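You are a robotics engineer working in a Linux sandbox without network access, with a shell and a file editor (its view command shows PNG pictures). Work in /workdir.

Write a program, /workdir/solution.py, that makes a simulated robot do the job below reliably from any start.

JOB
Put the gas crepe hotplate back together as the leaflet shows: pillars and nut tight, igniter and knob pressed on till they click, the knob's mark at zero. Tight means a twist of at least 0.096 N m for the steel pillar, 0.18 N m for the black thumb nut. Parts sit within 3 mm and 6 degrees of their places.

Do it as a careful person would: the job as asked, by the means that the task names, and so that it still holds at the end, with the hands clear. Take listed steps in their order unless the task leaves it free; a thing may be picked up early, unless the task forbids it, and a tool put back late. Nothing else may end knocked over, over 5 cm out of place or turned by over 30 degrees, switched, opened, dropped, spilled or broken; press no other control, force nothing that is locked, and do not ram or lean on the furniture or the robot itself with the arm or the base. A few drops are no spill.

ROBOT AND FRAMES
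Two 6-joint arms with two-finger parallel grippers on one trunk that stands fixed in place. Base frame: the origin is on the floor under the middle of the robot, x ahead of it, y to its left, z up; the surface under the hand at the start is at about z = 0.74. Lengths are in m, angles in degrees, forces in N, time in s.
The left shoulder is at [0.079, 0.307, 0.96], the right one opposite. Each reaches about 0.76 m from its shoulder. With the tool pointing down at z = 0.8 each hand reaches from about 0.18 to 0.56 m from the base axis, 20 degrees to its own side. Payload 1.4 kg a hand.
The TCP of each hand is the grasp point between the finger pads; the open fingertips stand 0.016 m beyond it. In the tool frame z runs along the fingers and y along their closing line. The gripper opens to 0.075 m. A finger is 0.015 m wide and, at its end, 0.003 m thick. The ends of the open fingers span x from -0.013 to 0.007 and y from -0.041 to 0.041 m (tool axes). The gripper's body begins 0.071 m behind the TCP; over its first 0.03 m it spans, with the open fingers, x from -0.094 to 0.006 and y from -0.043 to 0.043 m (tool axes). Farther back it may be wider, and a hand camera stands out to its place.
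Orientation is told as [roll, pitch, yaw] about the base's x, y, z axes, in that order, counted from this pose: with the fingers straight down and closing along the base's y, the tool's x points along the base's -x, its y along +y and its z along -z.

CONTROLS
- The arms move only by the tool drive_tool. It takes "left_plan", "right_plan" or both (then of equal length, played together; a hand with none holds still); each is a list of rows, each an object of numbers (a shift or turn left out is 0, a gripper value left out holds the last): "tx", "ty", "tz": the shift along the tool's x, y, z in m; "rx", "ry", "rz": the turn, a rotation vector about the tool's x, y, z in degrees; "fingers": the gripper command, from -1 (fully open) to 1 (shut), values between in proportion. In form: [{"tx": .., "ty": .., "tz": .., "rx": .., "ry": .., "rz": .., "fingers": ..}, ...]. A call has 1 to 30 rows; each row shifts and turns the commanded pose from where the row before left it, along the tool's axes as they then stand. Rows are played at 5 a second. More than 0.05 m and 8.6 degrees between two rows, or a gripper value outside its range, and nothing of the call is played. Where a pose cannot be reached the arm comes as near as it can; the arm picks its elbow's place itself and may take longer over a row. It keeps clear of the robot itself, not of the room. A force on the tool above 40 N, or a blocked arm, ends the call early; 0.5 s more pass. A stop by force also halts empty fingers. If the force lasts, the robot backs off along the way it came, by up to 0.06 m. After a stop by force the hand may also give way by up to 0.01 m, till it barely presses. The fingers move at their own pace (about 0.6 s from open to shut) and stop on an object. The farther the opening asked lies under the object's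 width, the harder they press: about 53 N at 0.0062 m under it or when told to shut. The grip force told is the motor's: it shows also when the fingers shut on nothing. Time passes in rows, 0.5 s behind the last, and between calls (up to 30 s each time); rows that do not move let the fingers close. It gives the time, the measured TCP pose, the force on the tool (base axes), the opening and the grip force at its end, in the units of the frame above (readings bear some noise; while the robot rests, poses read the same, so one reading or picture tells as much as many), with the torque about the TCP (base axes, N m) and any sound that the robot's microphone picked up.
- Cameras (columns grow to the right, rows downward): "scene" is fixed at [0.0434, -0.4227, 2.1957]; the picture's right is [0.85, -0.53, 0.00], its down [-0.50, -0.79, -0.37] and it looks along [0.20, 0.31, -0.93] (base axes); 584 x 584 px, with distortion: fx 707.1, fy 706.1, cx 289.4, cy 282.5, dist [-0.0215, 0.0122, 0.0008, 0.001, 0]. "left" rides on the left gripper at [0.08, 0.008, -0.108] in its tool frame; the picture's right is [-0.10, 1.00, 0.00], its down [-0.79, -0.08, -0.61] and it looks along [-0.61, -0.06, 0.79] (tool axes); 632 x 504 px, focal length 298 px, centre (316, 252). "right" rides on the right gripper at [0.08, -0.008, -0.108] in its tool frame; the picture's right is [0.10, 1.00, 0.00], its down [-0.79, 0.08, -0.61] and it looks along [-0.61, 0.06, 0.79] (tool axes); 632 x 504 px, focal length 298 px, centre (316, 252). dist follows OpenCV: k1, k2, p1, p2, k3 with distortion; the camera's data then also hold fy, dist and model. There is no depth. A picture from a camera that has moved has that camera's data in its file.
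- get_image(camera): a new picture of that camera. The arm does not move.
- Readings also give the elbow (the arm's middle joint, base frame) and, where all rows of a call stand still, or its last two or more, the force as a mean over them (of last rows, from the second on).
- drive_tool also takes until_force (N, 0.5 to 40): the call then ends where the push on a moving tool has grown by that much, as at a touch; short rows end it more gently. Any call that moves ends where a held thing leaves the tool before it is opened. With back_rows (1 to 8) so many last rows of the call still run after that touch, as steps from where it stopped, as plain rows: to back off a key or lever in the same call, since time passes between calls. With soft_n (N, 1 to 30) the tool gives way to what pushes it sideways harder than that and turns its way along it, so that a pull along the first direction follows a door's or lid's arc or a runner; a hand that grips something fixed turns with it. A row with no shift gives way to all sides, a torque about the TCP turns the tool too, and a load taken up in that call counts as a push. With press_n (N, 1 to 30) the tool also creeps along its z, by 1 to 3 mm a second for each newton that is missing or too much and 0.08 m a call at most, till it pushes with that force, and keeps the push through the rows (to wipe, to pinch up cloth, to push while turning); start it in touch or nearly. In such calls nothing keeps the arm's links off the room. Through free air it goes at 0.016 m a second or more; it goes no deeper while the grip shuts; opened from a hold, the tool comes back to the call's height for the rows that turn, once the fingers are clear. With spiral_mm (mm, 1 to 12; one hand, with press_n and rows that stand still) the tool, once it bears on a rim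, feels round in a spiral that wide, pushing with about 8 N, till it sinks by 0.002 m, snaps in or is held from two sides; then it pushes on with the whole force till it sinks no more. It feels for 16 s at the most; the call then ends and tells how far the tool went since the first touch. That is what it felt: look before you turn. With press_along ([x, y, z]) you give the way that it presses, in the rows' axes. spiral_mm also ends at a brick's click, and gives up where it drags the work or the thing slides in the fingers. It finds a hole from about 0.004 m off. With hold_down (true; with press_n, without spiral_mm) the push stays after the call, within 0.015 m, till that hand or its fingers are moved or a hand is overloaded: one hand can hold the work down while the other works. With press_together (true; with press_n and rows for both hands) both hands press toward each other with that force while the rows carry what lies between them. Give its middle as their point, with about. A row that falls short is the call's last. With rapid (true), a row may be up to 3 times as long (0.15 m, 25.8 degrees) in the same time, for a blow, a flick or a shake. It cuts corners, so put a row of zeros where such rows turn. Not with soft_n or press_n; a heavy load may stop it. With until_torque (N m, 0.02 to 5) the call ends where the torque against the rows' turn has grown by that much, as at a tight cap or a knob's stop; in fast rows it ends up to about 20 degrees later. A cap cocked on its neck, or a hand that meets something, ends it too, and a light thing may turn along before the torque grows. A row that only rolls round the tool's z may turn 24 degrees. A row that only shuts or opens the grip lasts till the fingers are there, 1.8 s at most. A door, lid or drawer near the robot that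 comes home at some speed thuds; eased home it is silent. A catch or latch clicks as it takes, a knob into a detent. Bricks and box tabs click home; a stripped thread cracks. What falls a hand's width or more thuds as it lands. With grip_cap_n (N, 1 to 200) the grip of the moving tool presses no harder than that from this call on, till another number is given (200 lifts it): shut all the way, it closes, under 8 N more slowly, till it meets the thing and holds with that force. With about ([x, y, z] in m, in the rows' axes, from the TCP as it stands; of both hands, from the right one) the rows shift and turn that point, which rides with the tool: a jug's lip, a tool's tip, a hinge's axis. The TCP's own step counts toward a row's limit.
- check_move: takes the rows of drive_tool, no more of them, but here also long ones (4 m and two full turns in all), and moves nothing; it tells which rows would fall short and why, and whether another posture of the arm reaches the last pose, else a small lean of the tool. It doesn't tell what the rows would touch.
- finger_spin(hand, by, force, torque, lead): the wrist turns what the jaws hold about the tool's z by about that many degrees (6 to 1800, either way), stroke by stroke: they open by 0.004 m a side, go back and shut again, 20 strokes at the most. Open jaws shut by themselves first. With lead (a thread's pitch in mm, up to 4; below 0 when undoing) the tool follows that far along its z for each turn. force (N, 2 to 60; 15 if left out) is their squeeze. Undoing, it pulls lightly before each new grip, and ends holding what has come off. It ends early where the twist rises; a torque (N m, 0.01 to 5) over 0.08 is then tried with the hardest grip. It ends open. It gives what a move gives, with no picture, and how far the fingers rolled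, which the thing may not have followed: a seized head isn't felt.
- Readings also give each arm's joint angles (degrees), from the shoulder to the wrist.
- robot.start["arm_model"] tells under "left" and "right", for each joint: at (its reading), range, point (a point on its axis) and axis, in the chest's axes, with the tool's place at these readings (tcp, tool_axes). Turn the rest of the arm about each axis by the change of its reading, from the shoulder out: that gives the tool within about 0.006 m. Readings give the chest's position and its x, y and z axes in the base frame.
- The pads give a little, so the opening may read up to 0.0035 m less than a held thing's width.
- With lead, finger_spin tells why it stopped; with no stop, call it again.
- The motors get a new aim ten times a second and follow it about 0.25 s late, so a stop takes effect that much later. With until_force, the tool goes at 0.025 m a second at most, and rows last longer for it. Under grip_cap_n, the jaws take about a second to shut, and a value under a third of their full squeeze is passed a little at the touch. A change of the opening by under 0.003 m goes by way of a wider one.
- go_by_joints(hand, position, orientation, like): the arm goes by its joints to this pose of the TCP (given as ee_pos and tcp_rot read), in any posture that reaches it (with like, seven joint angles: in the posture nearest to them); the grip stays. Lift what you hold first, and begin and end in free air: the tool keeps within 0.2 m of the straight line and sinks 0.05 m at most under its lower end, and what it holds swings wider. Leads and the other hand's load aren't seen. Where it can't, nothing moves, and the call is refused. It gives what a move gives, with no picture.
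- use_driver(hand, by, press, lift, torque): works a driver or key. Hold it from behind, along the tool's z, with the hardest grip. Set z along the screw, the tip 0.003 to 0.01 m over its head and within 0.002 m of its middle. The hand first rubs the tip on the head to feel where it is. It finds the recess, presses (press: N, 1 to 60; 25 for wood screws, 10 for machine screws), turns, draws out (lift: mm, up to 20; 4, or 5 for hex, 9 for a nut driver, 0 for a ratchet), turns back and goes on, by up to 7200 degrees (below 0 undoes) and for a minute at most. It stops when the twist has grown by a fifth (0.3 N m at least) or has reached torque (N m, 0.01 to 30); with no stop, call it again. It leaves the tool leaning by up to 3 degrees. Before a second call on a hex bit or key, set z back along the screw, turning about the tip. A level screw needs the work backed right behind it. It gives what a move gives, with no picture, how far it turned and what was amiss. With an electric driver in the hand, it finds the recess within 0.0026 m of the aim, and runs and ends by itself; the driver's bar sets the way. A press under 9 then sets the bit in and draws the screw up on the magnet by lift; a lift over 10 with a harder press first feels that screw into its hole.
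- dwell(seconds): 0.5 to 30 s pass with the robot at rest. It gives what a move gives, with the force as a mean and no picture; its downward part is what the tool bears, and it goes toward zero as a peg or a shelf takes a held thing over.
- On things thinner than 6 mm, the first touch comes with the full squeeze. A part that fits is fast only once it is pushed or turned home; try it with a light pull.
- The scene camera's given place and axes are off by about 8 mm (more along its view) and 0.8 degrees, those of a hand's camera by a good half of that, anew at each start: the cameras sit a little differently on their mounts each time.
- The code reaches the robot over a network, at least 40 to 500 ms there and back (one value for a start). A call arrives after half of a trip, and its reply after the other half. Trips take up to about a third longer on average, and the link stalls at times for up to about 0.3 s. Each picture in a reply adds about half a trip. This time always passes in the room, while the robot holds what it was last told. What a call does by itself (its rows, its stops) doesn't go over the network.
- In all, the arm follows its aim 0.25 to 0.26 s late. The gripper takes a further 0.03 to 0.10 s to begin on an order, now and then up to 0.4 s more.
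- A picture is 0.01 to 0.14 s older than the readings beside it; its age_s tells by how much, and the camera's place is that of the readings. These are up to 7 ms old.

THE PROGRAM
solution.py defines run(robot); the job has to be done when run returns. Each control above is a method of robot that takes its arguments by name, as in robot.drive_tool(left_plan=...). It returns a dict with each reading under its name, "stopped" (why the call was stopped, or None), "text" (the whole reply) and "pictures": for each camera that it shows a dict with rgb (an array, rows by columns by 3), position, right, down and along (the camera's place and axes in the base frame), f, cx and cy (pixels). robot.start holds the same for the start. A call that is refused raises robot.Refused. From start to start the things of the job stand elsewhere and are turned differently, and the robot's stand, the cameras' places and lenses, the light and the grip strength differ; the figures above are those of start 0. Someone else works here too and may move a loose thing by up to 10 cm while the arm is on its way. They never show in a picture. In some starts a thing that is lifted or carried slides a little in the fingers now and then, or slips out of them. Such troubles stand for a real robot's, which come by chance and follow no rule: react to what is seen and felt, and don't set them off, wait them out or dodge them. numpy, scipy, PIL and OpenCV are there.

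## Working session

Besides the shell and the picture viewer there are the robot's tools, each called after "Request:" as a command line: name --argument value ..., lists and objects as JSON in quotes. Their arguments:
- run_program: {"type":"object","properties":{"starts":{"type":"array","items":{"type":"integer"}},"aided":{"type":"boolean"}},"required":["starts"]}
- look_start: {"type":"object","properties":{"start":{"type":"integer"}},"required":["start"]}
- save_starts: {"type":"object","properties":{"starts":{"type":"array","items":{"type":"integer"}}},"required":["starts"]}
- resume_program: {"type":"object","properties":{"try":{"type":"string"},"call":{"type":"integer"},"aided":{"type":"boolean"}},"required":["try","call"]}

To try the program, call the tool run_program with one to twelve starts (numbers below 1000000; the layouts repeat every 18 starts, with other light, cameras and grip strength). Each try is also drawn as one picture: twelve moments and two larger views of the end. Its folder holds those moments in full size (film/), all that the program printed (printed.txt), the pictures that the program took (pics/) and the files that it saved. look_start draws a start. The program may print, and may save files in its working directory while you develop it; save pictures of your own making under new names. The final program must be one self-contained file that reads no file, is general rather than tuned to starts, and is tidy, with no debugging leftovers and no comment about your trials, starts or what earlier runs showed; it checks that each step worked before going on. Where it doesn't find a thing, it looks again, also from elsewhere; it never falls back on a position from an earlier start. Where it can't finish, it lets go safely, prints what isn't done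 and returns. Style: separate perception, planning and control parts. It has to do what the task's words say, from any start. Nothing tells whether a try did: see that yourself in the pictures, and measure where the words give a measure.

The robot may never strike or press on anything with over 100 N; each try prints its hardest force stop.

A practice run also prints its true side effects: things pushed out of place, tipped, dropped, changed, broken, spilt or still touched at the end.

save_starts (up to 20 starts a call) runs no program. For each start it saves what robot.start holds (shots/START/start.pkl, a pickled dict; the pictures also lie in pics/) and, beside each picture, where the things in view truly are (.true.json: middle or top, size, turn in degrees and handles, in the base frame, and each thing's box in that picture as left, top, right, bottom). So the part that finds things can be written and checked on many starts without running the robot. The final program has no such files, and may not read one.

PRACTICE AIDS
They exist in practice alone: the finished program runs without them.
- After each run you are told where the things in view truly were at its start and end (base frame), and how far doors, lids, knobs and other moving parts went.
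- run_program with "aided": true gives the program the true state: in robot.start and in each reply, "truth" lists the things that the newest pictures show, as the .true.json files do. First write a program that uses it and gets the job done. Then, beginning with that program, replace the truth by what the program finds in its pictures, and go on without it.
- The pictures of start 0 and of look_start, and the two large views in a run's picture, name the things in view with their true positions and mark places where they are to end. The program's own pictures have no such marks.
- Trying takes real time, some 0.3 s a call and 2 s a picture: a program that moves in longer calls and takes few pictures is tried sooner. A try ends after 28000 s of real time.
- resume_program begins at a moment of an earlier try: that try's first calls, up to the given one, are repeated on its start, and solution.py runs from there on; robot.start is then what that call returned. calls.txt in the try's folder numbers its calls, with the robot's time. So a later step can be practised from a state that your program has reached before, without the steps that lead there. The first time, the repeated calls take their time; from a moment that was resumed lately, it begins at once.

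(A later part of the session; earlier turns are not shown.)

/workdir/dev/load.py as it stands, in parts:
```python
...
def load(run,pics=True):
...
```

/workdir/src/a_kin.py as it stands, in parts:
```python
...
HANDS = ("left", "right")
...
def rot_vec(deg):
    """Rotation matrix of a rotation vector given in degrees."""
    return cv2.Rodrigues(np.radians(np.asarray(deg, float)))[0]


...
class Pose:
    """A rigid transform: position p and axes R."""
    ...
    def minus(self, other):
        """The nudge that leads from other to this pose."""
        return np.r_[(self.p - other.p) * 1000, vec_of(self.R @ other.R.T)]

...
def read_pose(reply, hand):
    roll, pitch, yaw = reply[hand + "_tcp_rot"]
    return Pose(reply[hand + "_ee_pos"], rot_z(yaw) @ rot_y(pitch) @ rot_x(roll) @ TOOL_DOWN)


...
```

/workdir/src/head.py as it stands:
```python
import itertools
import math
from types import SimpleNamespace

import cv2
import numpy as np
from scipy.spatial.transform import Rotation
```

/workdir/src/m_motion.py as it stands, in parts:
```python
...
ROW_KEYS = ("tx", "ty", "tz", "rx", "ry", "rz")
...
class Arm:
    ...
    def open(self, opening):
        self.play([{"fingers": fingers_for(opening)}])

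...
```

```bash
cd /workdir; cat dev/exE.py dev/rec.py dev/mode.py dev/ed.py dev/p14.py dev/common.py dev/load.py dev/replay.py dev/lg.py; ls runs | tail -20
```

```text
np.set_printoptions(precision=1,suppress=True,linewidth=200)
DBG=SimpleNamespace(robot=None,f=None,k=0,truth=[],skip=[],loose=[],failed=[])
def dbg(*a,view=None,things=()):
    tag=''
    if view is not None:
        DBG.k+=1; tag='#%d'%DBG.k
        im=cv2.resize(view.rgb.astype(np.uint8),None,fx=2,fy=2,interpolation=cv2.INTER_CUBIC)
        for t in things:
            uv=view.project(t.pose.apply(t.kind.outline(t.pose.inv().apply(view.camera.p)).points))
            for u,ok in zip(uv,view.shows(uv)):
                if np.abs(u).max()<3000: cv2.circle(im,tuple(int(x) for x in np.rint(((u+.5)*2-.5)*8)),8,(0,255,0) if ok else (255,0,255),-1,cv2.LINE_AA,3)
        os.makedirs('dbg',exist_ok=True); cv2.imwrite('dbg/%03d.jpg'%DBG.k,im[...,::-1],[1,88])
        DBG.robot.note(k=DBG.k,tag=a[0],camera=(view.camera.p,view.camera.R),mount=(view.mount.p,view.mount.R),things=[(t.kind.name,t.pose.p,t.pose.R) for t in things])
    print(DBG.robot.n,'%.0fs'%DBG.robot.t,*[np.round(np.array(x,float),2).tolist() if isinstance(x,list) else x for x in a],tag,file=DBG.f,flush=True)
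def tru(bench,thing):
    """estimate minus truth (mm), both relative to the body"""
    T=DBG.robot.truth; B=[t for t in T if t['name']=='hotplate body'] or [t for t in DBG.robot.start.get('truth',[]) if t['name']=='hotplate body']
    L=[t for t in T if t['name']==thing.kind.name]
    if not B or not L: return ''
    R=rot_z(B[0]['yaw']+90); b=bench.calibration.body
    shift=b.p-(np.r_[B[0]['centre'][:2],.74]+R@[.0205,0,0])
    t=min(L,key=lambda t:length(np.array(t['centre'])+shift-thing.middle))
    return 'tru %s T%d Y%d z%.0f'%((thing.middle-shift-t['centre'])*1000,t['tilt'],t['yaw'],t['foot_top_z'][0]*1000-740)
def dev_plan(job):
    b=job.bench; B=b.calibration.body
    dbg('survey',len(b.things),'table %.1f'%(b.table*1000),B.p*1000,'%.1f'%B.yaw,' '.join('%s %.2f'%(t.kind.name.split()[-1][:3],t.merit) for t in b.things))
    pickle.dump((B.p,B.R,[(t.kind.name,t.pose.p,t.pose.R,t.merit) for t in b.things],b.border,b.calibration.x),open('found.pkl','wb'))
    MODE(B)
def run(robot):
    import traceback
    robot=DBG.robot=Rec(robot); DBG.f=open('trace.txt','w'); job=Job(robot)
    try: job.work(); print("done",robot.t,DBG.failed)
    except Exception as e: dbg(traceback.format_exc()); print('FAIL',robot.t,repr(e))
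import pickle, time as _time, os
class Rec:
    """development wrapper: logs every call and reply; can replay the calls of an earlier try first"""
    def __init__(s,robot,replay=None,upto=0):
        s._r=robot; s.start=robot.start; s.Refused=robot.Refused; s._f=open('log.pkl','wb'); s.n=0; s.t=0; s.truth=[]; s.old=[]; s.upto=upto
        if replay:
            with open(replay,'rb') as f:
                while True:
                    try: e=pickle.load(f)
                    except Exception: break
                    if e[1]!='note' and e[0]<=upto: s.old.append(e)
            for e in s.old:
                for c in e[3]['pictures'].values(): c['rgb']=cv2.imdecode(c['rgb'],1)
            s.start=s.old[0][3]
        s._put('start',{},s.start)
    def _put(s,name,kw,r):
        s.t=r.get('time_s',s.t); s.truth=r.get('truth',s.truth)
        r=dict(r); r.pop('arm_model',None)
        r['pictures']={c:{**p,'rgb':cv2.imencode('.png',p['rgb'])[1]} for c,p in r.get('pictures',{}).items()}
        pickle.dump((s.n,name,kw,r,_time.time()),s._f); s._f.flush()
    def note(s,**kw): s._put('note',kw,{})
    def __getattr__(s,name):
        f=getattr(s._r,name)
        def g(**kw):
            s.n+=1
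            if s.n<=s.upto:
                e=s.old[s.n]; assert e[1]==name,(s.n,e[1],name)
                s._put(name,e[2],e[3])
                if 'refused' in e[3]: raise s.Refused(e[3]['refused'])
                return e[3]
            try: r=f(**kw)
            except s.Refused as e: s._put(name,kw,{'refused':str(e)}); raise
            s._put(name,kw,r); return r
        return g
def MODE(B): pass
def sub(f,a,b,n=1):
    s=open('/workdir/src/'+f).read(); assert a in s,(f,a); open('/workdir/src/'+f,'w').write(s.replace(a,b,n))
def cut(f,a,b,new):
    """replace from marker a up to (not including) marker b (None: end of file)"""
    s=open('/workdir/src/'+f).read(); i=s.index(a); j=len(s) if b is None else s.index(b,i+1); open('/workdir/src/'+f,'w').write(s[:i]+new+s[j:])
from layouts import *
import time
L={h:Linkage(h,np.zeros(10)) for h in HANDS}
def lean(T): return round(angle_between(T.R[:,2],-UP))
only=[k for k in SEATS if k.name.split()[-1][:3] in sys.argv[1].split(',')] or list(SEATS)
for n in map(int,sys.argv[2:]):
    b,F,d=layout(n); t0=time.time(); o=[]
    border=d[3] if len(d)>3 else np.float32(b.apply([[-.25,-.6,0],[.4,-.6,0],[.4,.6,0],[-.25,.6,0]])[:,None,:2])
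    for kind,seats in SEATS.items():
        todo=[t for t in F if t.kind is kind]
        for seat in seats:
            if not todo: o.append('MISSING'); continue
            th=min(todo,key=lambda t:(t.pose.tilt>45,length(t.middle-b.p))); todo.remove(th); S=b@seat; txt=kind.name.split()[-1][:3]+':'
            if kind is KNOB: th.pose=th.pose@Pose(R=rot_z(n*100))
            if th.pose.tilt>45:
                bo=[t for t in F if t.kind is BOARD][0]
                th.pose=min((th,th.reversed()),key=lambda t:bo.distance(t.pose.p)).pose; txt+='L'
                th.pose=Pose(th.pose.p,turn_onto(th.pose.R[:,2],th.pose.R[:,2]*[1,1,0])@th.pose.R) if th.middle[2]-b.p[2]<.0135 else th.pose
                th.pose=th.pose.raised(max(0,b.p[2]+kind.radius-th.middle[2]))
            if kind in only:
              for k in range(4):
                sp=Space(b.p[2],F+[Thing(BODY,b)]); g=Route(L,th,S,sp,border).first_leg()
                if g is None: txt+='NONE'; break
                txt+='%s%s%d/%d'%(g.hand[0],'D'*g.hold.drags,lean(g.hold.at(th.pose,g.yaw)),lean(g.hold.at(g.goal,g.yaw)))+'(%.1f)'%g.cost+('' if g.final else '>'); th.pose=g.goal
                if g.final: break
            th.pose=S
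            if kind not in only: continue
            if kind in(PILLAR,NUT):
                st=[plan_stroke(L[h],kind,S,sp.without(th)) for h in HANDS]; txt+='['+','.join('%d@%d'%(x[2]-x[3],lean(x[1].tool)) if x else '-' for x in st)+']'
            o.append(txt)
    print(n,' '.join(o),'%.0fs'%(time.time()-t0),flush=True)
import sys,glob
for _f in ['head.py']+sorted(x.split('/')[-1] for x in glob.glob('/workdir/src/[a-y]_*.py')):
    exec(compile(open('/workdir/src/'+_f).read(),'/workdir/src/'+_f,'exec'))
from load import load
np.set_printoptions(precision=4,suppress=True,linewidth=170)
def views(run):
    V=[];w={'left':.075,'right':.075}
    for n,name,kw,r,t in load(run):
        for h in HANDS: w[h]=r.get(h+'_width',w[h])
        if name!='get_image' or kw['camera']=='scene': continue
        h=kw['camera']; v=View(r['pictures'][h],h,w[h]); v.n=n; v.truth=r.get('truth'); V.append(v)
    return V
def draw(v,items,s=2,box=None):
    im=cv2.resize(v.rgb.astype(np.uint8),None,fx=s,fy=s,interpolation=cv2.INTER_CUBIC)
    for uv,col in items:
        for u in np.reshape(uv,(-1,2)):
            if np.abs(u).max()<3000: cv2.circle(im,tuple(np.rint(((u+.5)*s-.5)*8).astype(int)),8,col,-1,cv2.LINE_AA,3)
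    if box is not None: im=im[int(box[1]*s):int(box[3]*s),int(box[0]*s):int(box[2]*s)]
    return im
def tile(ims,cols,path='/workdir/view/a.png'):
    h=max(i.shape[0] for i in ims);w=max(i.shape[1] for i in ims)
    ims=[np.pad(i,((0,h-i.shape[0]),(0,w-i.shape[1]),(0,0))) for i in ims]
    while len(ims)%cols: ims.append(ims[0]*0)
    cv2.imwrite(path,np.vstack([np.hstack(ims[i:i+cols]) for i in range(0,len(ims),cols)])[...,::-1])
def ortho_img(v,pose,x0,x1,y0,y1,z,res=.00025):
    """top view: rows = +x downward, cols = +y"""
    X,Y=np.meshgrid(np.arange(x0,x1,res),np.arange(y0,y1,res),indexing='ij')
    return v.sample(v.project(pose.apply(np.stack([X,Y,0*X+z],-1))),v.rgb).astype(np.uint8)
def plot(curves,xr,yr,size=200):
    im=np.full((size,size,3),255,np.uint8); f=lambda x,y:np.c_[(np.array(x)-xr[0])/(xr[1]-xr[0])*size,(yr[1]-np.array(y))/(yr[1]-yr[0])*size].astype(np.int32)
    cv2.rectangle(im,(0,0),(size-1,size-1),(0,0,0))
    for x,y,c in curves: cv2.polylines(im,[f(x,y)],False,c,1,cv2.LINE_AA)
    return im
def calibrated(run,hands=('left',),count=5):
    V=views(run); C=Calibration(); first=True
    for h in hands:
        W=[v for v in V if v.hand==h][:count]; C.learn_mount(W)
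        if first: C.put_body(Pose(find_red_box(W[0],C.table)+[.145,0,0]),15,6); first=False
        for v in W: C.place_view(v); C.sight_body(v); C.solve(True)
    return C
def find_red_box(v,t): return max(red_patches(v,t),key=lambda p:-abs(p[1]))
def dbg(*a,**k): print(*[np.round(np.array(x,float),2).tolist() if isinstance(x,list) else x for x in a])
import pickle,cv2,glob,numpy as np
def load(run,pics=True):
    p=sorted(glob.glob(f'/workdir/runs/{run}/log.pkl') or glob.glob(f'/workdir/runs/{run}*/log.pkl'))[0]; out=[]
    with open(p,'rb') as f:
        while True:
            try: n,name,kw,r,t=pickle.load(f)
            except Exception: break
            if pics:
                for c in r['pictures'].values(): c['rgb']=cv2.imdecode(c['rgb'],1)
            out.append((n,name,kw,r,t))
    return out
import sys,os,glob,time
def replay(run,upto=10**9,src=None):
    d=glob.glob('/workdir/runs/'+run)[0]; G={'__name__':'x'}
    exec(compile(open(src or d+'/solution.py').read(),'sol','exec'),G)
    class Stop(BaseException): pass
    class Fake:
        start={}; Refused=type('Refused',(Exception,),{})
        def __getattr__(s,n):
            def f(**k): raise Stop()
            return f
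    os.makedirs('/tmp/rp',exist_ok=True); os.chdir('/tmp/rp')
    import pickle
    n=0
    with open(d+'/log.pkl','rb') as f:
        while True:
            try: n=pickle.load(f)[0]
            except Exception: break
    robot=G['DBG'].robot=G['Rec'](Fake(),d+'/log.pkl',min(n,upto)); G['DBG'].f=open('trace.txt','w')
    job=G['Job'](robot)
    try: job.work()
    except (Stop,Exception) as e: print('ended',repr(e),robot.n)
    return G,job
import sys
from load import *
L=load(sys.argv[1],False); a,b=map(int,sys.argv[2].split('-')); h=sys.argv[3]
for n,name,kw,r,t in L:
    if a<=n<=b and name=='drive_tool':
        rows=kw.get(h+'_plan')
        if rows: print(n,'%.1f'%r['time_s'],len(rows),'q',r[h+'_joint angles'],'F',r[h+'_wrist_force'],r[h+'_moment'],'w %.1f'%(1000*r[h+'_width']),(r['stopped'] or '')[:60],r.get('heard',''))
018_start107
018_start90
018_start91
018_start94
018_start95
018_start96
019_start108
019_start110
019_start111
019_start113
019_start114
019_start115
019_start116
019_start117
019_start121
019_start122
019_start123
019_start124
020_start125
020_start126
```

```bash
cd /workdir/dev; cat > x1.py <<'E'
import sys,collections
from load import *
for run in ['019_start113','019_start114','019_start121']:
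    L=load(run,False); C=collections.OrderedDict()
    for n,name,kw,r,t in L:
        for k,v in r.items():
            if 'reach' in k or (k=='stopped' and v and 'torque' not in v):
                import re
                key=(re.sub(r'[-\d.]+','#',k)[:70],re.sub(r'[-\d.]+','#',str(v))[:200]); C.setdefault(key,[]).append(n)
    print(run,len(L))
    for k,v in C.items(): print('  ',len(v),v[:6],k)
L=load('019_start113',False)
for n,name,kw,r,t in L:
    if any('reach' in k for k in r): print(r['text']); print(list(r)); break
E
python3 x1.py
```

```text
019_start113 1376
   14 [53, 75, 939, 953, 983, 985] ('right hand out of reach, approached as far as the arm can', "row # (row #: the arm would meet the robot's body; short by # m and # degrees)")
   35 [731, 734, 735, 737, 977, 1000] ('right hand out of reach, approached as far as the arm can', 'row # (row #: joint # at its end (# is at the shoulder); short by # m and # degrees)')
   11 [879, 880, 882, 883, 884, 897] ('left hand out of reach, approached as far as the arm can', "row # (row #: the arm would meet the robot's body; short by # m and # degrees)")
   17 [914, 918, 954, 960, 962, 964] ('left hand out of reach, approached as far as the arm can', 'row # (row #: joint # at its end (# is at the shoulder); short by # m and # degrees)')
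   41 [1025, 1026, 1028, 1029, 1031, 1032] ('left hand out of reach, approached as far as the arm can', 'row # (row #: the arm would meet the other arm; short by # m and # degrees)')
   1 [1159] ('stopped', 'stopped in row # (right hand): the force on the tool passed its limit at # N (the readings are from after the stop); the commanded pose is now the measured one')
019_start114 1009
   4 [89, 93, 136, 301] ('left hand out of reach, approached as far as the arm can', 'row # (row #: joint # at its end (# is at the shoulder); short by # m and # degrees)')
   116 [520, 522, 523, 525, 526, 527] ('left hand out of reach, approached as far as the arm can', "row # (row #: the arm would meet the robot's body; short by # m and # degrees)")
019_start121 1079
   29 [184, 187, 190, 193, 474, 496] ('stopped', 'stopped in row # (right hand): the force on the tool passed its limit at # N (the readings are from after the stop); the commanded pose is now the measured one')
   2 [219, 932] ('right hand out of reach, approached as far as the arm can', 'row # (row #: joint # at its end (# is at the shoulder); short by # m and # degrees)')
   1 [497] ('right hand out of reach, approached as far as the arm can', "row # (row #: the arm can't take that pose from this posture; short by # m and # degrees)")
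time_s: 136.4
left_ee_pos: [0.239, 0.4647, 0.982]
left_tcp_rot: [2.7, -0.6, 35.5]
left_wrist_force: [0.2, 0.8, 0.0]
left_moment: [0.01, 0.02, 0.0]
left_width: 0.0751
left_gripper_force: 0.0
left_joint angles: [-40.0, 2.4, 0.0, 101.6, 75.1, 92.6, -4.5]
left_elbow: [0.0858, 0.3226, 1.2245]
right_ee_pos: [0.1791, -0.3284, 0.8946]
right_tcp_rot: [-0.6, 8.2, -37.1]
right_wrist_force: [-0.9, -1.2, -2.3]
right_moment: [0.07, -0.08, 0.05]
right_width: 0.075
right_gripper_force: 0.0
right_joint angles: [-21.3, -12.7, 0.0, 137.7, 63.1, 88.4, 15.7]
right_elbow: [0.0231, -0.2851, 1.2184]
right hand out of reach, approached as far as the arm can: row 2 (row 2: the arm would meet the robot's body; short by 0.003 m and 8.0 degrees)
right joints allow a turn about the tool's z of: [70.0, 0.0]
chest position: [0.0, -0.0, 0.9603]
chest axes: [[1.0, 0.0, 0.0], [0.0, 1.0, 0.0], [0.0, 0.0, 1.0]]
['stopped', 'text', 'time_s', 'left_ee_pos', 'left_tcp_rot', 'left_wrist_force', 'left_moment', 'left_width', 'left_gripper_force', 'left_joint angles', 'left_elbow', 'right_ee_pos', 'right_tcp_rot', 'right_wrist_force', 'right_moment', 'right_width', 'right_gripper_force', 'right_joint angles', 'right_elbow', 'right hand out of reach, approached as far as the arm can', "right joints allow a turn about the tool's z of", 'chest position', 'chest axes', 'truth', 'pictures']
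```

```bash
cd /workdir; grep -n "==\|!!\|strokes\|survey\|search" runs/019_start113/trace.txt | cut -c1-170 | head -70
```

```text
4:74 236s survey 18 table 741.3 [400.1 132.  741.3] -1.3 lea 0.43 pla 0.46 shi 0.55 bur 0.60 boa 0.41 sle 0.65 nut 0.57 kno 0.46 pil 0.47 pil 0.45 pil 0.42 ign 0.41 cap 0
5:74 236s == steel pillar left True  cost 0.0 lean 0/0 [259.7 451.  741.3]  
19:96 319s strokes left 442.5 242.5 0.0 
34:149 494s == steel pillar left True  cost 0.0 lean 0/0 [178.4 474.6 741.3]  
48:167 550s strokes left 450.0 250.0 0.0 
62:214 712s == steel pillar left True  cost 0.0 lean 0/0 [160.1 551.2 741.3]  
80:240 794s strokes left 422.5 222.5 0.0 
146:458 1298s !! a steel pillar does not get tight 
147:461 1305s strokes left 422.5 222.5 0.0 
194:608 1604s == white igniter left True  cost 1.1 lean 10/10 [185.7 337.4 741.3]  
210:630 1666s == blue drip shield left True  cost 1.1 lean 8/8 [ 465.9 -148.4  741.3]  
230:658 1750s == copper sleeve left True  cost 0.3 lean 0/0 [ 252.5 -134.3  741.3]  
250:685 1830s == star burner right True  cost 1.0 lean 20/20 [ 293.7 -247.6  741.3]  
270:720 1937s == black thumb nut right True  cost 1.1 lean 20/20 [ 445.1 -296.9  741.3]  
286:746 2012s strokes left 437.5 237.5 0.0 
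308:828 2307s == brass flame cap left True  cost 0.0 lean 0/0 [312.2 -54.9 741.3]  
326:852 2378s == brass flame cap right True  cost 1.5 lean 30/30 [581.5 -30.5 741.3]  
343:874 2446s == brass flame cap left True  cost 0.0 lean 0/0 [225.5 -72.7 741.3]  
348:885 2479s !! a brass flame cap is not where it was 
349:895 2508s search brass flame cap 0.13 [ 176.6 -139.7  741.3] 0.0 0.6466864493461943 tru [-1.   0.9 -0.1] T0 Y95 z0 
350:895 2508s == brass flame cap left True  cost 0.1 lean 0/0 [168.5 286.7 741.3]  
352:898 2517s !! a brass flame cap is not where it was 
353:998 2755s !! a brass flame cap is not to be found 
354:1003 2779s == brass flame cap left True  cost 0.0 lean 0/0 [ 176.6 -139.7  741.3]  
356:1007 2789s !! a brass flame cap is not where it was 
357:1007 2789s !! GIVE UP 
358:1010 2800s == brass flame cap left True  cost 0.0 lean 0/0 [ 176.6 -139.7  741.3]  
360:1013 2814s !! a brass flame cap is not where it was 
361:1023 2841s search brass flame cap 0.13 [ 175.6 -140.3  741.3] 0.0 0.9118486584151344 tru [-2.   0.3 -0.1] T0 Y95 z0 
362:1023 2841s == brass flame cap left True  cost 0.0 lean 0/0 [ 175.6 -140.3  741.3]  
367:1034 2868s !! a brass flame cap is not where it was 
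368:1044 2895s search brass flame cap 0.13 [ 175.2 -140.7  741.3] 0.0 0.8705418730270306 tru [-2.4 -0.1 -0.1] T0 Y95 z0 
369:1044 2895s == brass flame cap left True  cost 0.0 lean 0/0 [ 175.2 -140.7  741.3]  
371:1048 2907s !! a brass flame cap is not where it was 
372:1058 2930s search brass flame cap 0.13 [ 174.9 -139.8  741.3] 0.0 0.7742122775363226 tru [-2.7  0.8 -0.1] T0 Y95 z0 
373:1058 2930s == brass flame cap left True  cost 0.0 lean 0/0 [ 174.9 -139.8  741.3]  
378:1069 2958s !! a brass flame cap is not where it was 
379:1069 2958s !! GIVE UP 
380:1073 2974s == brass flame cap left True  cost 0.0 lean 0/0 [ 175.9 -137.7  741.2]  
385:1082 2993s !! a brass flame cap is not where it was 
386:1093 3021s search brass flame cap 0.13 [ 174.8 -139.8  741.3] 0.0 0.7720190471967628 tru [-2.8  0.9 -0.1] T0 Y95 z0 
387:1093 3021s == brass flame cap left True  cost 0.0 lean 0/0 [ 174.8 -139.8  741.3]  
392:1104 3048s !! a brass flame cap is not where it was 
393:1115 3078s search brass flame cap 0.13 [ 174.6 -139.6  741.3] 0.0 0.7543698134024639 tru [-3.   1.  -0.1] T0 Y95 z0 
394:1115 3078s == brass flame cap left True  cost 0.0 lean 0/0 [ 174.6 -139.6  741.3]  
399:1126 3104s !! a brass flame cap is not where it was 
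400:1137 3133s search brass flame cap 0.13 [ 174.4 -139.3  741.3] 0.0 0.7101298338929888 tru [-3.2  1.4 -0.1] T0 Y95 z0 
401:1137 3133s == brass flame cap left True  cost 0.0 lean 0/0 [ 174.4 -139.3  741.3]  
406:1148 3161s !! a brass flame cap is not where it was 
407:1148 3161s !! GIVE UP 
408:1152 3178s == brass flame cap left True  cost 0.0 lean 0/0 [ 176.2 -137.   741.2]  
410:1154 3184s !! a brass flame cap is not where it was 
411:1159 3201s !! the right arm stopped: stopped in row 2 (right hand): the force on the tool passed its limit at 40 N (the readings are from after the stop); the command
412:1162 3207s == brass flame cap right True  cost 0.2 lean 10/10 [ 182.7 -246.5  741.3]  
414:1164 3211s !! a brass flame cap is not where it was 
415:1219 3339s search brass flame cap None [170.8 287.6 741.3] 0.0 0.36007662963719395 tru [ 2.2  4.2 -0.1] T0 Y87 z0 
416:1219 3339s == brass flame cap left True  cost 0.0 lean 0/0 [170.8 287.6 741.3]  
418:1222 3349s !! a brass flame cap is not where it was 
419:1222 3349s !! GIVE UP 
420:1225 3358s == baking plate left True  cost 0.9 lean 18/18 [412.4 461.4 741.3]  
435:1248 3424s == gas knob left True  cost 0.4 lean 0/0 [260.1 296.6 741.3]  
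```

```bash
cd /workdir/dev; cat exF.py d2.py d3.py d4.py layouts.py; cat pv.py; cat s1.py
```

```text
def dbg(*a,**k): pass
def run(robot):
    import pickle,time
    rng=np.random.default_rng(int(abs(robot.start['left_ee_pos'][0])*1e4)); out=[]; t0=time.time()
    for hand in HANDS:
        cur=read_pose(robot.start,hand); n=0
        while n<(330 if hand=='left' else 70):
            p=np.array([rng.uniform(.12,.27),rng.uniform(-.3,.65)*SIDE[hand],rng.uniform(.76,.82) if rng.random()<.8 else rng.uniform(.82,1.0)])
            pose=Pose(p,tool_axes(rng.uniform(0,360),rng.uniform(-20,54) if rng.random()<.6 else 0)); q=inverse(hand,pose)
            top=pose.raised(1.02-p[2]); qt=inverse(hand,top)
            if joint_margin(q)<3 or joint_margin(qt)<1: continue
            q0=inverse(hand,cur); chain=[forward(hand,q0+(qt-q0)*t) for t in np.linspace(0,1,5)]+[pose]
            rows=[dict(zip(ROW_KEYS,map(float,np.r_[s.p,vec_of(s.R)]))) for s in (a.inv()@b for a,b in zip(chain,chain[1:]))]
            try: r=robot.check_move(**{hand+'_plan':rows})
            except robot.Refused as e: r={'text':'REF '+str(e)}
            out.append((hand,pose.p,pose.R,r['text'],[k for k in r])); n+=1
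    pickle.dump(out,open('probe.pkl','wb')); print(len(out),time.time()-t0)
from d1 import *
B0=gripper_balls(MAX_OPENING); cam=B0[:,0]>.04; OK=[];HIT=[];TOUCH=[]
for h,p,R,t,_ in D:
    P=Pose(p,R); m=re.search(r'row (\d) \(row \d: (.*?); short by ([\d.]+) m and ([\d.]+)',t)
    if not m: OK.append((h,P))
    elif m[1]=='5' and 'body' in m[2]: HIT.append((h,P)); TOUCH.append((h,P.raised(float(m[3]))))
def gaps(P,B,x=.158,z1=.86,z0=.80,YH=.45):
    q=P.apply(B[:,:3]); return (corner_distance(q[:,0]-x,np.abs(q[:,1])-YH,np.maximum(q[:,2]-z1,z0-q[:,2]))-B[:,3])
def col(P,B): return min(gaps(P.raised(z),B).min() for z in np.arange(0,1.02-P.p[2],.01))
def j3(h,P): return max(inverse(h,P.raised(z))[2] for z in np.arange(0,1.02-P.p[2],.02))
if __name__=='__main__':
  for nm,B in (('all',B0),('nocam',B0[~cam]),('cam',B0[cam]),('fing',B0[B0[:,2]>-.07])):
    a=np.array([col(P,B) for h,P in OK]); t=np.array([gaps(P,B).min() for h,P in TOUCH if inverse(h,P)[2]<130])
    print(nm,'ok pct',np.percentile(a,[0,1,3,5,10]).round(4),'touch pct',np.percentile(t,[0,5,25,50,75,90,97,100]).round(4))
  print('ok j3',np.percentile([j3(h,P) for h,P in OK],[50,80,90,95,99,100]))
  for h,P in TOUCH:
    g=gaps(P,B0); q=inverse(h,P)
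    if g.min()>.022 and q[2]<133: print(h,P.p,'%.3f'%g.min(),q.round(0),B0[np.argmin(g)]*1000)
  print(sorted((round(j3(h,P)),) for h,P in OK if j3(h,P)>132).__len__(), sum(inverse(h,P)[2]>132 and gaps(P,B0).min()>.022 for h,P in TOUCH))
from common import *
import pickle
name='019_start113'
d=pickle.load(open(f'/workdir/runs/{name}/found.pkl','rb')); C=Calibration(); C.x=d[4].copy(); C.body_slot=33
L=[l for l in load(name,False) if l[1]=='get_image']
X,Z1,Z0,YH=map(float,sys.argv[1:5])
ys=np.arange(-YH,YH,.01); E=lambda x,z:np.c_[0*ys+x,ys,0*ys+z]
out=[]
for l in L:
    h=l[2]['camera']; p=dict(l[3]['pictures'][h]); cam=np.array(p['position'])
    p['rgb']=np.zeros((504,632,3),np.uint8); v=C.place_view(View(p,h,.075))
    ok=v.shows(v.project(E(X,Z1)))&(v.camera.inv().apply(E(X,Z1))[:,2]>.05)
    if ok.sum()>20: out.append((v.camera.p[0],l,ok.sum()))
out.sort(key=lambda o:o[0]); print(len(out),[round(o[0],2) for o in out][::6])
ims=[]
for _,l,_ in [out[0],out[len(out)//2],out[-8],out[-1]]:
    h=l[2]['camera']; p=dict(l[3]['pictures'][h]); p['rgb']=cv2.imdecode(p['rgb'],1); v=C.place_view(View(p,h,.075)); print(v.camera.p)
    v.rgb=255*(v.rgb/255)**.6
    f=lambda P:v.project(P[v.camera.inv().apply(P)[:,2]>.03])
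    xs=np.arange(-.1,X,.01); S=np.r_[np.c_[xs,0*xs+YH,0*xs+Z1],np.c_[xs,0*xs-YH,0*xs+Z1]]
    ims.append(draw(v,[(f(E(X,Z1)),(0,255,0)),(f(E(X,Z0)),(255,0,0)),(f(S),(0,255,0))],1))
tile(ims,2)
from d2 import *
def g2(h,P,B,r,top,cx=.06):
    q=P.apply(B[:,:3]); return (corner_distance(np.hypot(q[:,0]-cx,np.abs(q[:,1])-.3)-r,q[:,2]-top)-B[:,3]).min()
T=[(h,P) for h,P in TOUCH if gaps(P,B0).min()>.012]; print(len(T))
for r in (.045,.06,.075):
  for top in (1.0,1.04):
    t=np.array([g2(h,P,B0,r,top) for h,P in T]); a=np.array([min(g2(h,P.raised(z),B0,r,top) for z in np.arange(0,1.02-P.p[2],.02)) for h,P in OK])
    print(r,top,'touch',np.percentile(t,[0,10,25,50,75,90,100]).round(3),'ok',np.percentile(a,[0,1,3,5,10]).round(3))
for h,P in T:
    g=g2(h,P,B0,.06,1.02)
    if g>.012: print(h,P.p,'%.3f %.3f'%(g,gaps(P,B0).min()),inverse(h,P).round(0),B0[np.argmin(gaps(P,B0))]*1000)
from common import *
import pickle,glob
from lay import things as shot_things
KN={k.name:k for k in set(INVENTORY)}
def layout(n):
    f=[g for g in sorted(glob.glob('/workdir/runs/01[56]_start*/found.pkl')) if int(g.split('start')[1].split('/')[0])%18==n][0]
    d=pickle.load(open(f,'rb')); return Pose(d[0],d[1]),[Thing(KN[t[0]],Pose(t[1],t[2])) for t in d[2]],d
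if __name__=='__main__':
    for n in (1,4,6,10,11,17):
        b,F,d=layout(n); T=shot_things(n); tb=[t for t in T if t['name']=='hotplate body'][0]
        Rt=rot_z(tb['yaw']+90); G=b@Pose(np.r_[tb['centre'][:2],.74]+Rt@[.0185,0,0],Rt).inv()
        print(n,' '.join('%s %.2f[%.0f]'%(f.kind.name.split()[-1][:3],t[3],1000*min([length(G.apply(u['centre'])-f.middle) for u in T if u['name']==f.kind.name],default=-.001)) for f,t in zip(F,d[2])))
import sys,glob,cv2,numpy as np
# pv.py cols scale run:k[:x0,y0,x1,y1] ...
cols,sc=int(sys.argv[1]),float(sys.argv[2]); ims=[]
for a in sys.argv[3:]:
    p=a.split(':'); d=sorted(glob.glob('/workdir/runs/*_start'+p[0]) if '_' not in p[0] else glob.glob('/workdir/runs/'+p[0]))[-1]
    for k in p[1].split(','):
        im=cv2.imread(d+'/dbg/%03d.jpg'%int(k))
        if len(p)>2: x0,y0,x1,y1=map(int,p[2].split(',')); im=im[2*y0:2*y1,2*x0:2*x1]
        im=cv2.resize(im,None,fx=sc/2,fy=sc/2,interpolation=cv2.INTER_AREA); cv2.putText(im,p[0]+':'+k,(3,14),0,.5,(0,255,255),1); ims.append(im)
h=max(i.shape[0] for i in ims);w=max(i.shape[1] for i in ims)
ims=[np.pad(i,((0,h-i.shape[0]),(0,w-i.shape[1]),(0,0))) for i in ims]
while len(ims)%cols: ims.append(ims[0]*0)
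cv2.imwrite('/workdir/view/a.png',np.vstack([np.hstack(ims[i:i+cols]) for i in range(0,len(ims),cols)]))
import glob,pickle,numpy as np
R=[]
for p in sorted(glob.glob('/workdir/runs/01[6-9]_*/log.pkl')):
    last={}
    with open(p,'rb') as f:
        while True:
            try: n,name,kw,r,t=pickle.load(f)
            except Exception: break
            if name=='drive_tool' and 'stopped' in r:
                h='left' if 'left_plan' in kw else 'right'; rows=kw[h+'_plan']; q=r[h+'_joint angles']
                moving=any(abs(x.get(k,0))>1e-5 for x in rows for k in ('tx','ty','tz'))
                if h in last and moving: R.append((p.split('/')[-2],n,last[h][3],q[3],'40 N' in (r['stopped'] or ''),np.linalg.norm(r[h+'_wrist_force']),len(rows)))
            for h in ('left','right'):
                if h+'_joint angles' in r: last[h]=r[h+'_joint angles']
m=np.array([min(r[2],r[3]) for r in R]); s=np.array([r[4] for r in R]); F=np.array([r[5] for r in R])
for lo in list(range(14,50,3))+[50]:
    k=(m>=lo)&(m<(lo+3 if lo<50 else 200)); print(lo,k.sum(),s[k].sum(),'F %.1f max %.1f'%(F[k].mean(),F[k].max()) if k.any() else '',sorted({R[i][0][-3:] for i in np.nonzero(k&s)[0]}), sorted({R[i][0][-3:] for i in np.nonzero(k&~s)[0]}) if lo<35 else '')
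```

```bash
cd /workdir/dev; cat > x2.py <<'E'
from common import *
for run,rng in [('019_start114',[88,89,90,93,136,301,520]),('019_start113',[53,75,731,914,918,954,977,983,985,998,999,1000,1001,1002,1003])]:
    L=[l for l in load(run,False) if l[1]!='note']; prev={}
    for n,name,kw,r,t in L:
        if name=='drive_tool' and n in rng:
            h='left' if 'left_plan' in kw else 'right'; P=prev[h]
            for row in kw[h+'_plan']: P=P@Pose([row.get(k,0) for k in ROW_KEYS[:3]],rot_vec([row.get(k,0) for k in ROW_KEYS[3:]]))
            k=[v for k,v in r.items() if 'reach' in k]
            print(n,h,len(kw[h+'_plan']),'end-intended',read_pose(r,h).minus(P).round(0),read_pose(r,h).p.round(2),np.round(r[h+'_joint angles']),k and k[0][:7]+k[0][14:40]+k[0][-32:])
        for h in HANDS:
            if h+'_ee_pos' in r: prev[h]=read_pose(r,h)
E
python3 x2.py; python3 d4.py
```

```text
88 left 11 end-intended [-1.  1.  1. -0. -0.  0.] [0.56 0.18 0.9 ] [ 10.  62.   0.  29.  88.  92. 103.] []
89 left 11 end-intended [ 6. -1. -4. -5. -0.  4.] [0.55 0.18 0.9 ] [ 11.  61.   0.  32.  88.  96. 101.] row 2 (joint 4 at its end (1 is ahort by 0.006 m and 6.0 degrees)
93 left 14 end-intended [-6.  1. 43. -0. -1.  0.] [0.55 0.17 0.88] [ 13.  64.   0.  29.  88. 101.  99.] row 1 (joint 4 at its end (1 is ahort by 0.011 m and 1.0 degrees)
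136 left 11 end-intended [ 2.  0. -9. -0. -0. -0.] [0.55 0.18 0.88] [ 13.  62.   0.  31.  86. 101.  86.] row 9 (joint 4 at its end (1 is ahort by 0.006 m and 1.0 degrees)
301 left 30 end-intended [-13. -15.  39.  -6.   2. -39.] [0.44 0.1  0.92] [ 31.  54.   0.  41.  87.  95. -10.] row 21 : joint 4 at its end (1 ishort by 0.003 m and 8.0 degrees)
520 left 22 end-intended [-2. -1.  7. -0.  0.  0.] [0.22 0.13 0.83] [ 58.   1.   0. 140.  38.  90. -96.] row 13 : the arm would meet the rhort by 0.004 m and 0.0 degrees)
53 right 13 end-intended [-70.  20.   3.   2. -11. -85.] [ 0.18 -0.33  0.89] [-21. -13.   0. 138.  63.  88.  16.] row 2 (the arm would meet the robhort by 0.003 m and 8.0 degrees)
75 right 9 end-intended [128.  17. -22. -13.   6.  25.] [ 0.19 -0.31  0.95] [ -4. -42.   0. 138.  77. 106.  93.] row 6 (the arm would meet the robshort by 0.03 m and 6.0 degrees)
731 right 30 end-intended [  45. -439.  -28.    3.    3. -138.] [ 0.45 -0.29  0.86] [  7.  56.   0.  54.  86.  98. -23.] row 5 (joint 4 at its end (1 is ahort by 0.021 m and 0.0 degrees)
914 left 9 end-intended [  44. -111.   11.    3.   -3.  -47.] [0.11 0.63 0.89] [-79.  47.   0.  66.  87.  91. -14.] row 2 (joint 4 at its end (1 is ashort by 0.01 m and 4.0 degrees)
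918 left 7 end-intended [25. 25.  3.  2.  4. 14.] [0.16 0.53 0.91] [ -59.   -6.    0.  126.   61.   89. -118.] row 5 (joint 6 at its end (1 is ahort by 0.016 m and 7.0 degrees)
954 left 11 end-intended [154. 188.  34.  -5.   3.  55.] [0.11 0.4  0.98] [-49. -29.   0. 126.  88.  86. -68.] row 4 (joint 4 at its end (1 is ahort by 0.036 m and 8.0 degrees)
977 right 21 end-intended [ -83. -174.   55.    6.   -8.  -26.] [ 0.53 -0.35  1.  ] [ -4.  47.   0.  32.  83. 100.  22.] row 16 : joint 4 at its end (1 ishort by 0.042 m and 5.0 degrees)
983 right 12 end-intended [ 42. -11.  12.  -7.   6.  29.] [ 0.19 -0.32  0.93] [-26. -36.   0. 141.  66.  89.  46.] row 8 (the arm would meet the robhort by 0.012 m and 7.0 degrees)
985 right 11 end-intended [ 79.  93.   2. -24.  20.  73.] [ 0.19 -0.33  0.93] [-26. -36.   0. 141.  66.  89.  46.] row 1 (the arm would meet the robhort by 0.008 m and 8.0 degrees)
999 right 30 end-intended [ 1. -0. -2.  1. -0.  0.] [ 0.31 -0.28  1.01] [ 32. -24.   0. 128.  48. 141.  24.] []
1000 right 30 end-intended [32.  4.  3.  2.  2.  4.] [ 0.23 -0.3   1.01] [ 47. -23.   0. 128.  88. 152.  73.] row 23 : joint 4 at its end (1 ishort by 0.003 m and 0.0 degrees)
1001 right 18 end-intended [68. 13. 13.  3.  5. 10.] [ 0.23 -0.3   1.01] [ 47. -23.   0. 128.  88. 152.  73.] row 1 (joint 4 at its end (1 is ahort by 0.003 m and 0.0 degrees)
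1002 right 1 end-intended [-0.  0. -0.  0.  0.  0.] [ 0.23 -0.3   1.01] [ 47. -23.   0. 128.  88. 152.  73.] []
1003 right 16 end-intended [181. -60. -57.   9.  12.  29.] [ 0.23 -0.3   1.01] [ 47. -23.   0. 128.  88. 152.  73.] row 1 (joint 4 at its end (1 is ahort by 0.038 m and 8.0 degrees)
46
0.045 1.0 touch [-0.011  0.003  0.01   0.019  0.099  0.18   0.228] ok [0.005 0.025 0.036 0.044 0.059]
0.045 1.04 touch [-0.034 -0.016 -0.01   0.013  0.099  0.18   0.228] ok [-0.011  0.019  0.032  0.039  0.058]
0.06 1.0 touch [-0.013 -0.003  0.002  0.01   0.084  0.165  0.213] ok [-0.002  0.011  0.021  0.03   0.045]
0.06 1.04 touch [-0.034 -0.027 -0.018 -0.001  0.084  0.165  0.213] ok [-0.024  0.005  0.017  0.024  0.043]
0.075 1.0 touch [-0.024 -0.014 -0.007  0.006  0.069  0.15   0.198] ok [-0.017 -0.004  0.008  0.016  0.031]
0.075 1.04 touch [-0.046 -0.035 -0.025 -0.014  0.069  0.15   0.198] ok [-0.035 -0.008  0.004  0.01   0.029]
left [0.2573 0.0536 0.8092] 0.191 0.018 [ 59.  23. 119.  39.  90. -79.] [-53.3 -49.  -64.   11.5]
left [ 0.1263 -0.0776  0.9513] 0.111 0.076 [ 93.  15.  99.  53. 133.  71.] [ 3.86 39.   16.    1.5 ]
left [0.2339 0.0334 0.8161] 0.178 0.012 [  65.   19.  122.   39.   90. -102.] [-53.3 -49.  -64.   11.5]
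left [0.2671 0.0468 0.8277] 0.171 0.019 [  65.   17.  126.   33.  103. -105.] [-76. -25. -89.  18.]
left [0.2477 0.1194 0.8144] 0.135 0.014 [ 54.  11. 133.  36.  90. -82.] [-53.3 -49.  -64.   11.5]
right [ 0.2499 -0.017   0.8109] 0.192 0.024 [  63.   23.  118.   39.   90. -111.] [-76.  25. -89.  18.]
left [0.2565 0.2086 0.83  ] 0.093 0.021 [ 46.   6. 139.  40. 103. -69.] [-53.3 -49.  -64.   11.5]
left [0.2585 0.0185 0.8118] 0.213 0.022 [ 63.  26. 114.  40.  92. -92.] [-53.3 -49.  -64.   11.5]
left [0.2372 0.0924 0.808 ] 0.125 0.017 [  56.   11.  134.   36.   86. -115.] [-53.3 -49.  -64.   11.5]
left [0.2444 0.2706 0.8358] 0.056 0.014 [ 36.  -5. 149.  39. 105. -77.] [-44.74 -47.   -48.     9.5 ]
left [0.2619 0.1632 0.8356] 0.120 0.020 [ 55.  12. 132.  42. 106. -70.] [-53.3 -49.  -64.   11.5]
left [0.2435 0.1395 0.818 ] 0.118 0.012 [ 52.   7. 137.  36.  90. -85.] [-44.74 -47.   -48.     9.5 ]
left [ 0.248  -0.0382  0.827 ] 0.158 0.019 [  72.   28.  108.   41.  100. -106.] [-53.3 -49.  -64.   11.5]
right [ 0.1628 -0.3453  0.9557] 0.022 0.078 [-24. -35. 133.  73.  90.   2.] [  3.86 -39.    16.     1.5 ]
```

```bash
cd /workdir; sed -n '19,33p;80,110p;286,307p' runs/019_start113/trace.txt | cut -c1-150; grep -h "crack" runs/*/trace.txt runs/*/printed.txt | head
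```

```text
96 319s strokes left 442.5 242.5 0.0 
98 324s sight True [ 0.9  1.5  0.1 -0.1 -0.1 -0. ] 
100 329s sight True [ 0.8  1.8 -0.1 -0.1 -0.1 -0. ] 
103 341s down [ 1.  -0.1  0.9  0.  -0.1 -0.1] 
107 350s test 0 42 0.07 idle -0.03 [-0.6  0.3 -2.7  0.   0.   0.6] 17.1   z43 
112 370s test 200 42 0.01 idle -0.03 [-1.1 -1.1 -2.2 -0.1  0.2  0.2] 16.7   z42 
117 392s test 400 42 0.03 idle -0.03 [-0.8 -0.9 -3.8 -0.   0.   0.3] 17.4   z42 
122 412s test 600 42 0.06 idle -0.03 [-1.1 -0.8 -3.3 -0.2 -0.   0.1] 17.3   z41 
127 432s test 800 42 -0.00 idle -0.03 [-1.3 -1.1 -3.  -0.1 -0.1  0.2] 17.1   z41 
132 456s test 1000 42 0.08 idle -0.03 [-1.2 -1.  -3.  -0.2 -0.   0.1] 17.1   z40 
136 464s test 1015 42 0.05 idle -0.03 [-1.  -0.8 -2.4 -0.1  0.1  0.3] 16.7   z40 
137 468s turn stop stopped in row 8 (left hand): the torque grew by the amount asked; the commanded pose is n 
141 478s test 1081 42 0.18 idle -0.03 [-0.5 -0.4 -2.7  0.3  0.3  1.8] 17.0   z40 
145 487s test 1096 42 0.20 idle -0.03 [-0.3  0.3 -3.5  0.5  0.2  1.6] 16.9   z40 
149 494s check True 0.60/67 [-0.3 -0.4  0.3 -0.1  0.1 -0. ] tru [ 0.2 -1.8  0.3] T0 Y24 z40 #6
240 794s strokes left 422.5 222.5 0.0 
242 799s sight True [ 0.5  0.8 -0.6  0.2 -0.1  0. ] 
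244 804s sight True [ 0.9  1.8 -0.8  0.2 -0.1  0.2] 
245 809s down [ 0.6  0.3 -0.7 -0.1 -0.   0.1] 
249 818s test 0 42 0.03 idle 0.01 [-0.5 -0.3 -0.5  0.1  0.3  0.3] 17.3   z43 
254 839s test 200 42 0.02 idle 0.01 [-0.9 -1.2 -1.6  0.1  0.3  0.1] 17.2   z42 
259 860s test 400 42 0.02 idle 0.01 [-0.9 -0.8 -1.6  0.   0.2  0.2] 17.2   z42 
264 879s test 600 42 -0.04 idle 0.01 [-0.6 -0.  -1.6 -0.3 -0.   0.3] 17.1   z41 
269 902s test 800 42 0.00 idle 0.01 [-0.9 -0.3 -0.6  0.  -0.   0.2] 16.7   z41 
274 921s test 1000 42 0.01 idle 0.01 [-1.5 -1.1 -1.1 -0.1  0.  -0. ] 17.0   z40 
275 926s turn stop stopped in row 10 (left hand): the torque grew by the amount asked; the commanded pose is  
279 936s test 1081 42 0.16 idle 0.01 [-1.3 -1.  -2.8 -0.3 -0.1  1.7] 16.7   z40 
283 944s test 1096 42 0.05 idle 0.01 [-1.1 -0.7 -3.2 -0.2 -0.1  1.1] 17.1   z40 
284 946s turn stop stopped in row 2 (left hand): the torque grew by the amount asked; the commanded pose is n 
288 954s test 1111 42 0.08 idle 0.01 [-0.4  0.2 -2.  -0.1  0.2  1. ] 17.1   z40 
292 962s test 1126 48 0.05 idle 0.01 [-0.   0.5 -2.6  0.3  0.2  1.1] 16.8   z40 
293 964s turn stop stopped in row 2 (left hand): the torque grew by the amount asked; the commanded pose is n 
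297 972s test 1141 48 0.07 idle 0.01 [ 0.4  1.6 -2.5  0.4  0.   1.1] 16.9   z40 
298 974s turn stop stopped in row 2 (left hand): the torque grew by the amount asked; the commanded pose is n 
302 982s test 1156 48 0.12 idle 0.01 [ 0.7  1.4 -2.5  0.2 -0.2  1.9] 16.7   z40 
306 990s test 1170 54 0.10 idle 0.01 [ 0.6  1.1 -2.8  0.3 -0.1  2. ] 16.7   z40 
310 998s test 1185 60 0.09 idle 0.01 [-0.6 -0.3 -1.6 -0.   0.2  1.4] 16.7   z40 
314 1006s test 1200 66 0.09 idle 0.01 [ 0.3  0.8 -1.7  0.2  0.1  1.8] 16.7   z40 
318 1015s test 1215 72 0.10 idle 0.01 [ 0.2  0.8 -3.1  0.1 -0.   1.8] 16.9   z40 
322 1023s test 1230 78 0.09 idle 0.01 [ 0.4  1.2 -1.9  0.1 -0.1  2. ] 16.4   z40 
326 1031s test 1244 84 0.12 idle 0.01 [ 0.7  1.3 -1.8  0.2  0.1  1.8] 16.9   z40 
330 1040s test 1259 90 0.09 idle 0.01 [ 0.4  1.  -2.7  0.2  0.1  1.7] 16.8   z40 
334 1048s test 1274 96 0.08 idle 0.01 [ 0.5  1.1 -2.4  0.3 -0.   1.6] 16.9   z40 
338 1056s test 1289 102 0.11 idle 0.01 [ 1.   1.  -1.5  0.3  0.2  1.8] 16.3   z40 
342 1064s test 1304 108 0.02 idle 0.01 [ 0.7  1.  -2.7  0.3  0.4  1.8] 16.7   z40 
343 1066s turn stop stopped in row 2 (left hand): the torque grew by the amount asked; the commanded pose is n 
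746 2012s strokes left 437.5 237.5 0.0 
749 2025s sight True [ 0.8  1.3 -0.3  0.1  0.   0.3] 
751 2030s sight True [ 0.9  2.  -0.3  0.2  0.1  0.4] 
752 2036s down [ 0.4  0.1  1.4  0.1 -0.2 -0.1] 
756 2046s test 0 42 0.00 idle 0.03 [ 0.   0.1 -1.3 -0.2 -0.1  0.7] 26.2   z88 
761 2066s test 200 42 0.00 idle 0.03 [-0.7 -0.4 -2.  -0.3 -0.1  0.4] 26.9   z87 
766 2086s test 400 42 0.01 idle 0.03 [-0.8 -1.1 -1.6 -0.2 -0.   0.4] 26.1   z87 
771 2106s test 600 42 -0.01 idle 0.03 [-0.3 -0.1 -1.5 -0.2 -0.1  0.4] 27.0   z86 
776 2127s test 800 42 -0.01 idle 0.03 [-1.  -0.4 -1.7 -0.2 -0.1  0.6] 26.0   z86 
781 2148s test 1000 42 -0.00 idle 0.03 [-0.8 -0.6 -1.  -0.2 -0.1  0.6] 27.1   z85 
786 2168s test 1200 42 -0.04 idle 0.03 [-1.5 -0.8 -1.1 -0.4 -0.4  0.8] 26.2   z85 
791 2190s test 1400 42 0.01 idle 0.03 [-0.9 -0.8 -2.3 -0.3 -0.2  0.3] 27.3   z84 
796 2209s test 1600 42 0.00 idle 0.03 [-1.7 -1.6 -1.5 -0.3 -0.3  0.3] 25.9   z83 
801 2229s test 1800 42 0.04 idle 0.03 [-1.2 -0.6 -2.3 -0.3 -0.3  0.9] 27.0   z83 
806 2249s test 2000 42 0.02 idle 0.03 [-1.5 -0.4 -2.7 -0.4 -0.4  0.6] 26.0   z82 
807 2259s turn stop stopped in row 25 (left hand): the torque grew by the amount asked; the commanded pose is  
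811 2273s test 2193 42 0.02 idle 0.03 [ 0.1 -0.  -2.4  0.2  0.1  1.1] 25.8   z82 
812 2275s turn stop stopped in row 3 (left hand): the torque grew by the amount asked; the commanded pose is n 
816 2284s test 2215 42 0.21 idle 0.03 [-0.8 -0.9 -1.8  0.2  0.2  2.8] 27.0   z82 
820 2292s test 2230 48 0.36 idle 0.03 [-0.5  0.2 -3.9 -0.   0.4  3.8] 25.7   z82 
824 2300s test 2244 48 0.34 idle 0.03 [-0.7 -0.7 -2.5  0.1  0.4  3.3] 25.9   z82 
828 2307s check True 0.63/40 [ 0.  -0.3 -0.8 -0.  -0.   0. ] tru [ 0.5 -0.7 -0.8] T0 Y-4 z82 #50
```

```bash
cd /workdir/dev; cat > x3.py <<'E'
import glob,pickle,re,collections
C=collections.OrderedDict()
for p in sorted(glob.glob('/workdir/runs/0*/log.pkl')):
    with open(p,'rb') as f:
        while True:
            try: n,name,kw,r,t=pickle.load(f)
            except Exception: break
            for k in ('stopped','heard'):
                if r.get(k): C.setdefault((k,re.sub(r'[-\d.]+|left hand|right hand','#',str(r[k]))[:110]),[]).append(p.split('/')[-2].replace('_start',':')+'/%d'%n)
for k,v in C.items(): print(len(v),k,v[:4])
E
python3 x3.py; cd ..; grep -c SLID runs/01[6-9]*/trace.txt | grep -v ":0"; grep -h "SLID" runs/01[6-9]*/trace.txt | cut -c1-110 | head -40; grep -c "==" runs/01[6-9]*/trace.txt | awk -F: '{s+=$2} END{print s}'
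```

```text
1 ('stopped', 'the grip shut on nothing') ['006:0/50']
9 ('heard', 'snap') ['010:0/43', '017:73/347', '017:83/374', '018:96/222']
1 ('heard', 'pop') ['010:0/50']
31 ('stopped', 'stopped in row # (#): the force on the tool passed its limit at # N (the readings are from after the stop); th') ['017:76/110', '019:113/1159', '019:121/184', '019:121/187']
11 ('stopped', 'stopped in row # (#): the held thing left the tool; the commanded pose is now the measured one') ['018:100/313', '018:100/326', '018:100/340', '018:100/353']
35 ('stopped', 'stopped in row # (#): the torque grew by the amount asked; the commanded pose is now the measured one') ['019:113/137', '019:113/202', '019:113/275', '019:113/284']
runs/019_start113/trace.txt:3
runs/019_start114/trace.txt:2
runs/019_start121/trace.txt:6
672 1795s in hand 0.50|0.84/20 [-1.7 -0.2  2.   0.   1.7 -0. ] SLID #35
863 2415s in hand 0.48|0.80/31 [-1.7 -0.5  2.2 -2.9 -5.1 -1. ] SLID #62
1260 3466s in hand 0.45|0.84/37 [ 1.3 -0.1 -3.3 -1.4  2.9  0.2] SLID #97
394 1278s in hand 0.52|0.70/23 [-0.2  0.4 -0.2  0.2  2.1  0. ] SLID #49
411 1336s in hand 0.49|0.85/24 [-0.4  0.3  0.3  0.5  2.1 -0. ] SLID #50
172 527s in hand 0.23|0.86/38 [-1.6  0.3 -5.1 -0.8  9.8 -2. ] SLID #4
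389 1210s in hand 0.75|0.90/35 [-1.5 -0.2  1.4 -0.5  1.7  0.1] SLID #29
633 1945s in hand 0.45|0.60/34 [-1.7  0.2  1.6 -1.   1.9  0. ] SLID #70
636 1954s in hand 0.36|0.65/33 [-0.5  0.   1.4 -0.3 -8.1  2. ] SLID #72
870 2594s in hand 0.79|0.92/29 [-0.8  0.2  1.7  0.1 -1.7  0. ] SLID #108
922 2748s in hand 0.28|0.73/63 [ 3.9 -0.5 -8.6 -3.1  0.1 -2.1] SLID #122
119
```

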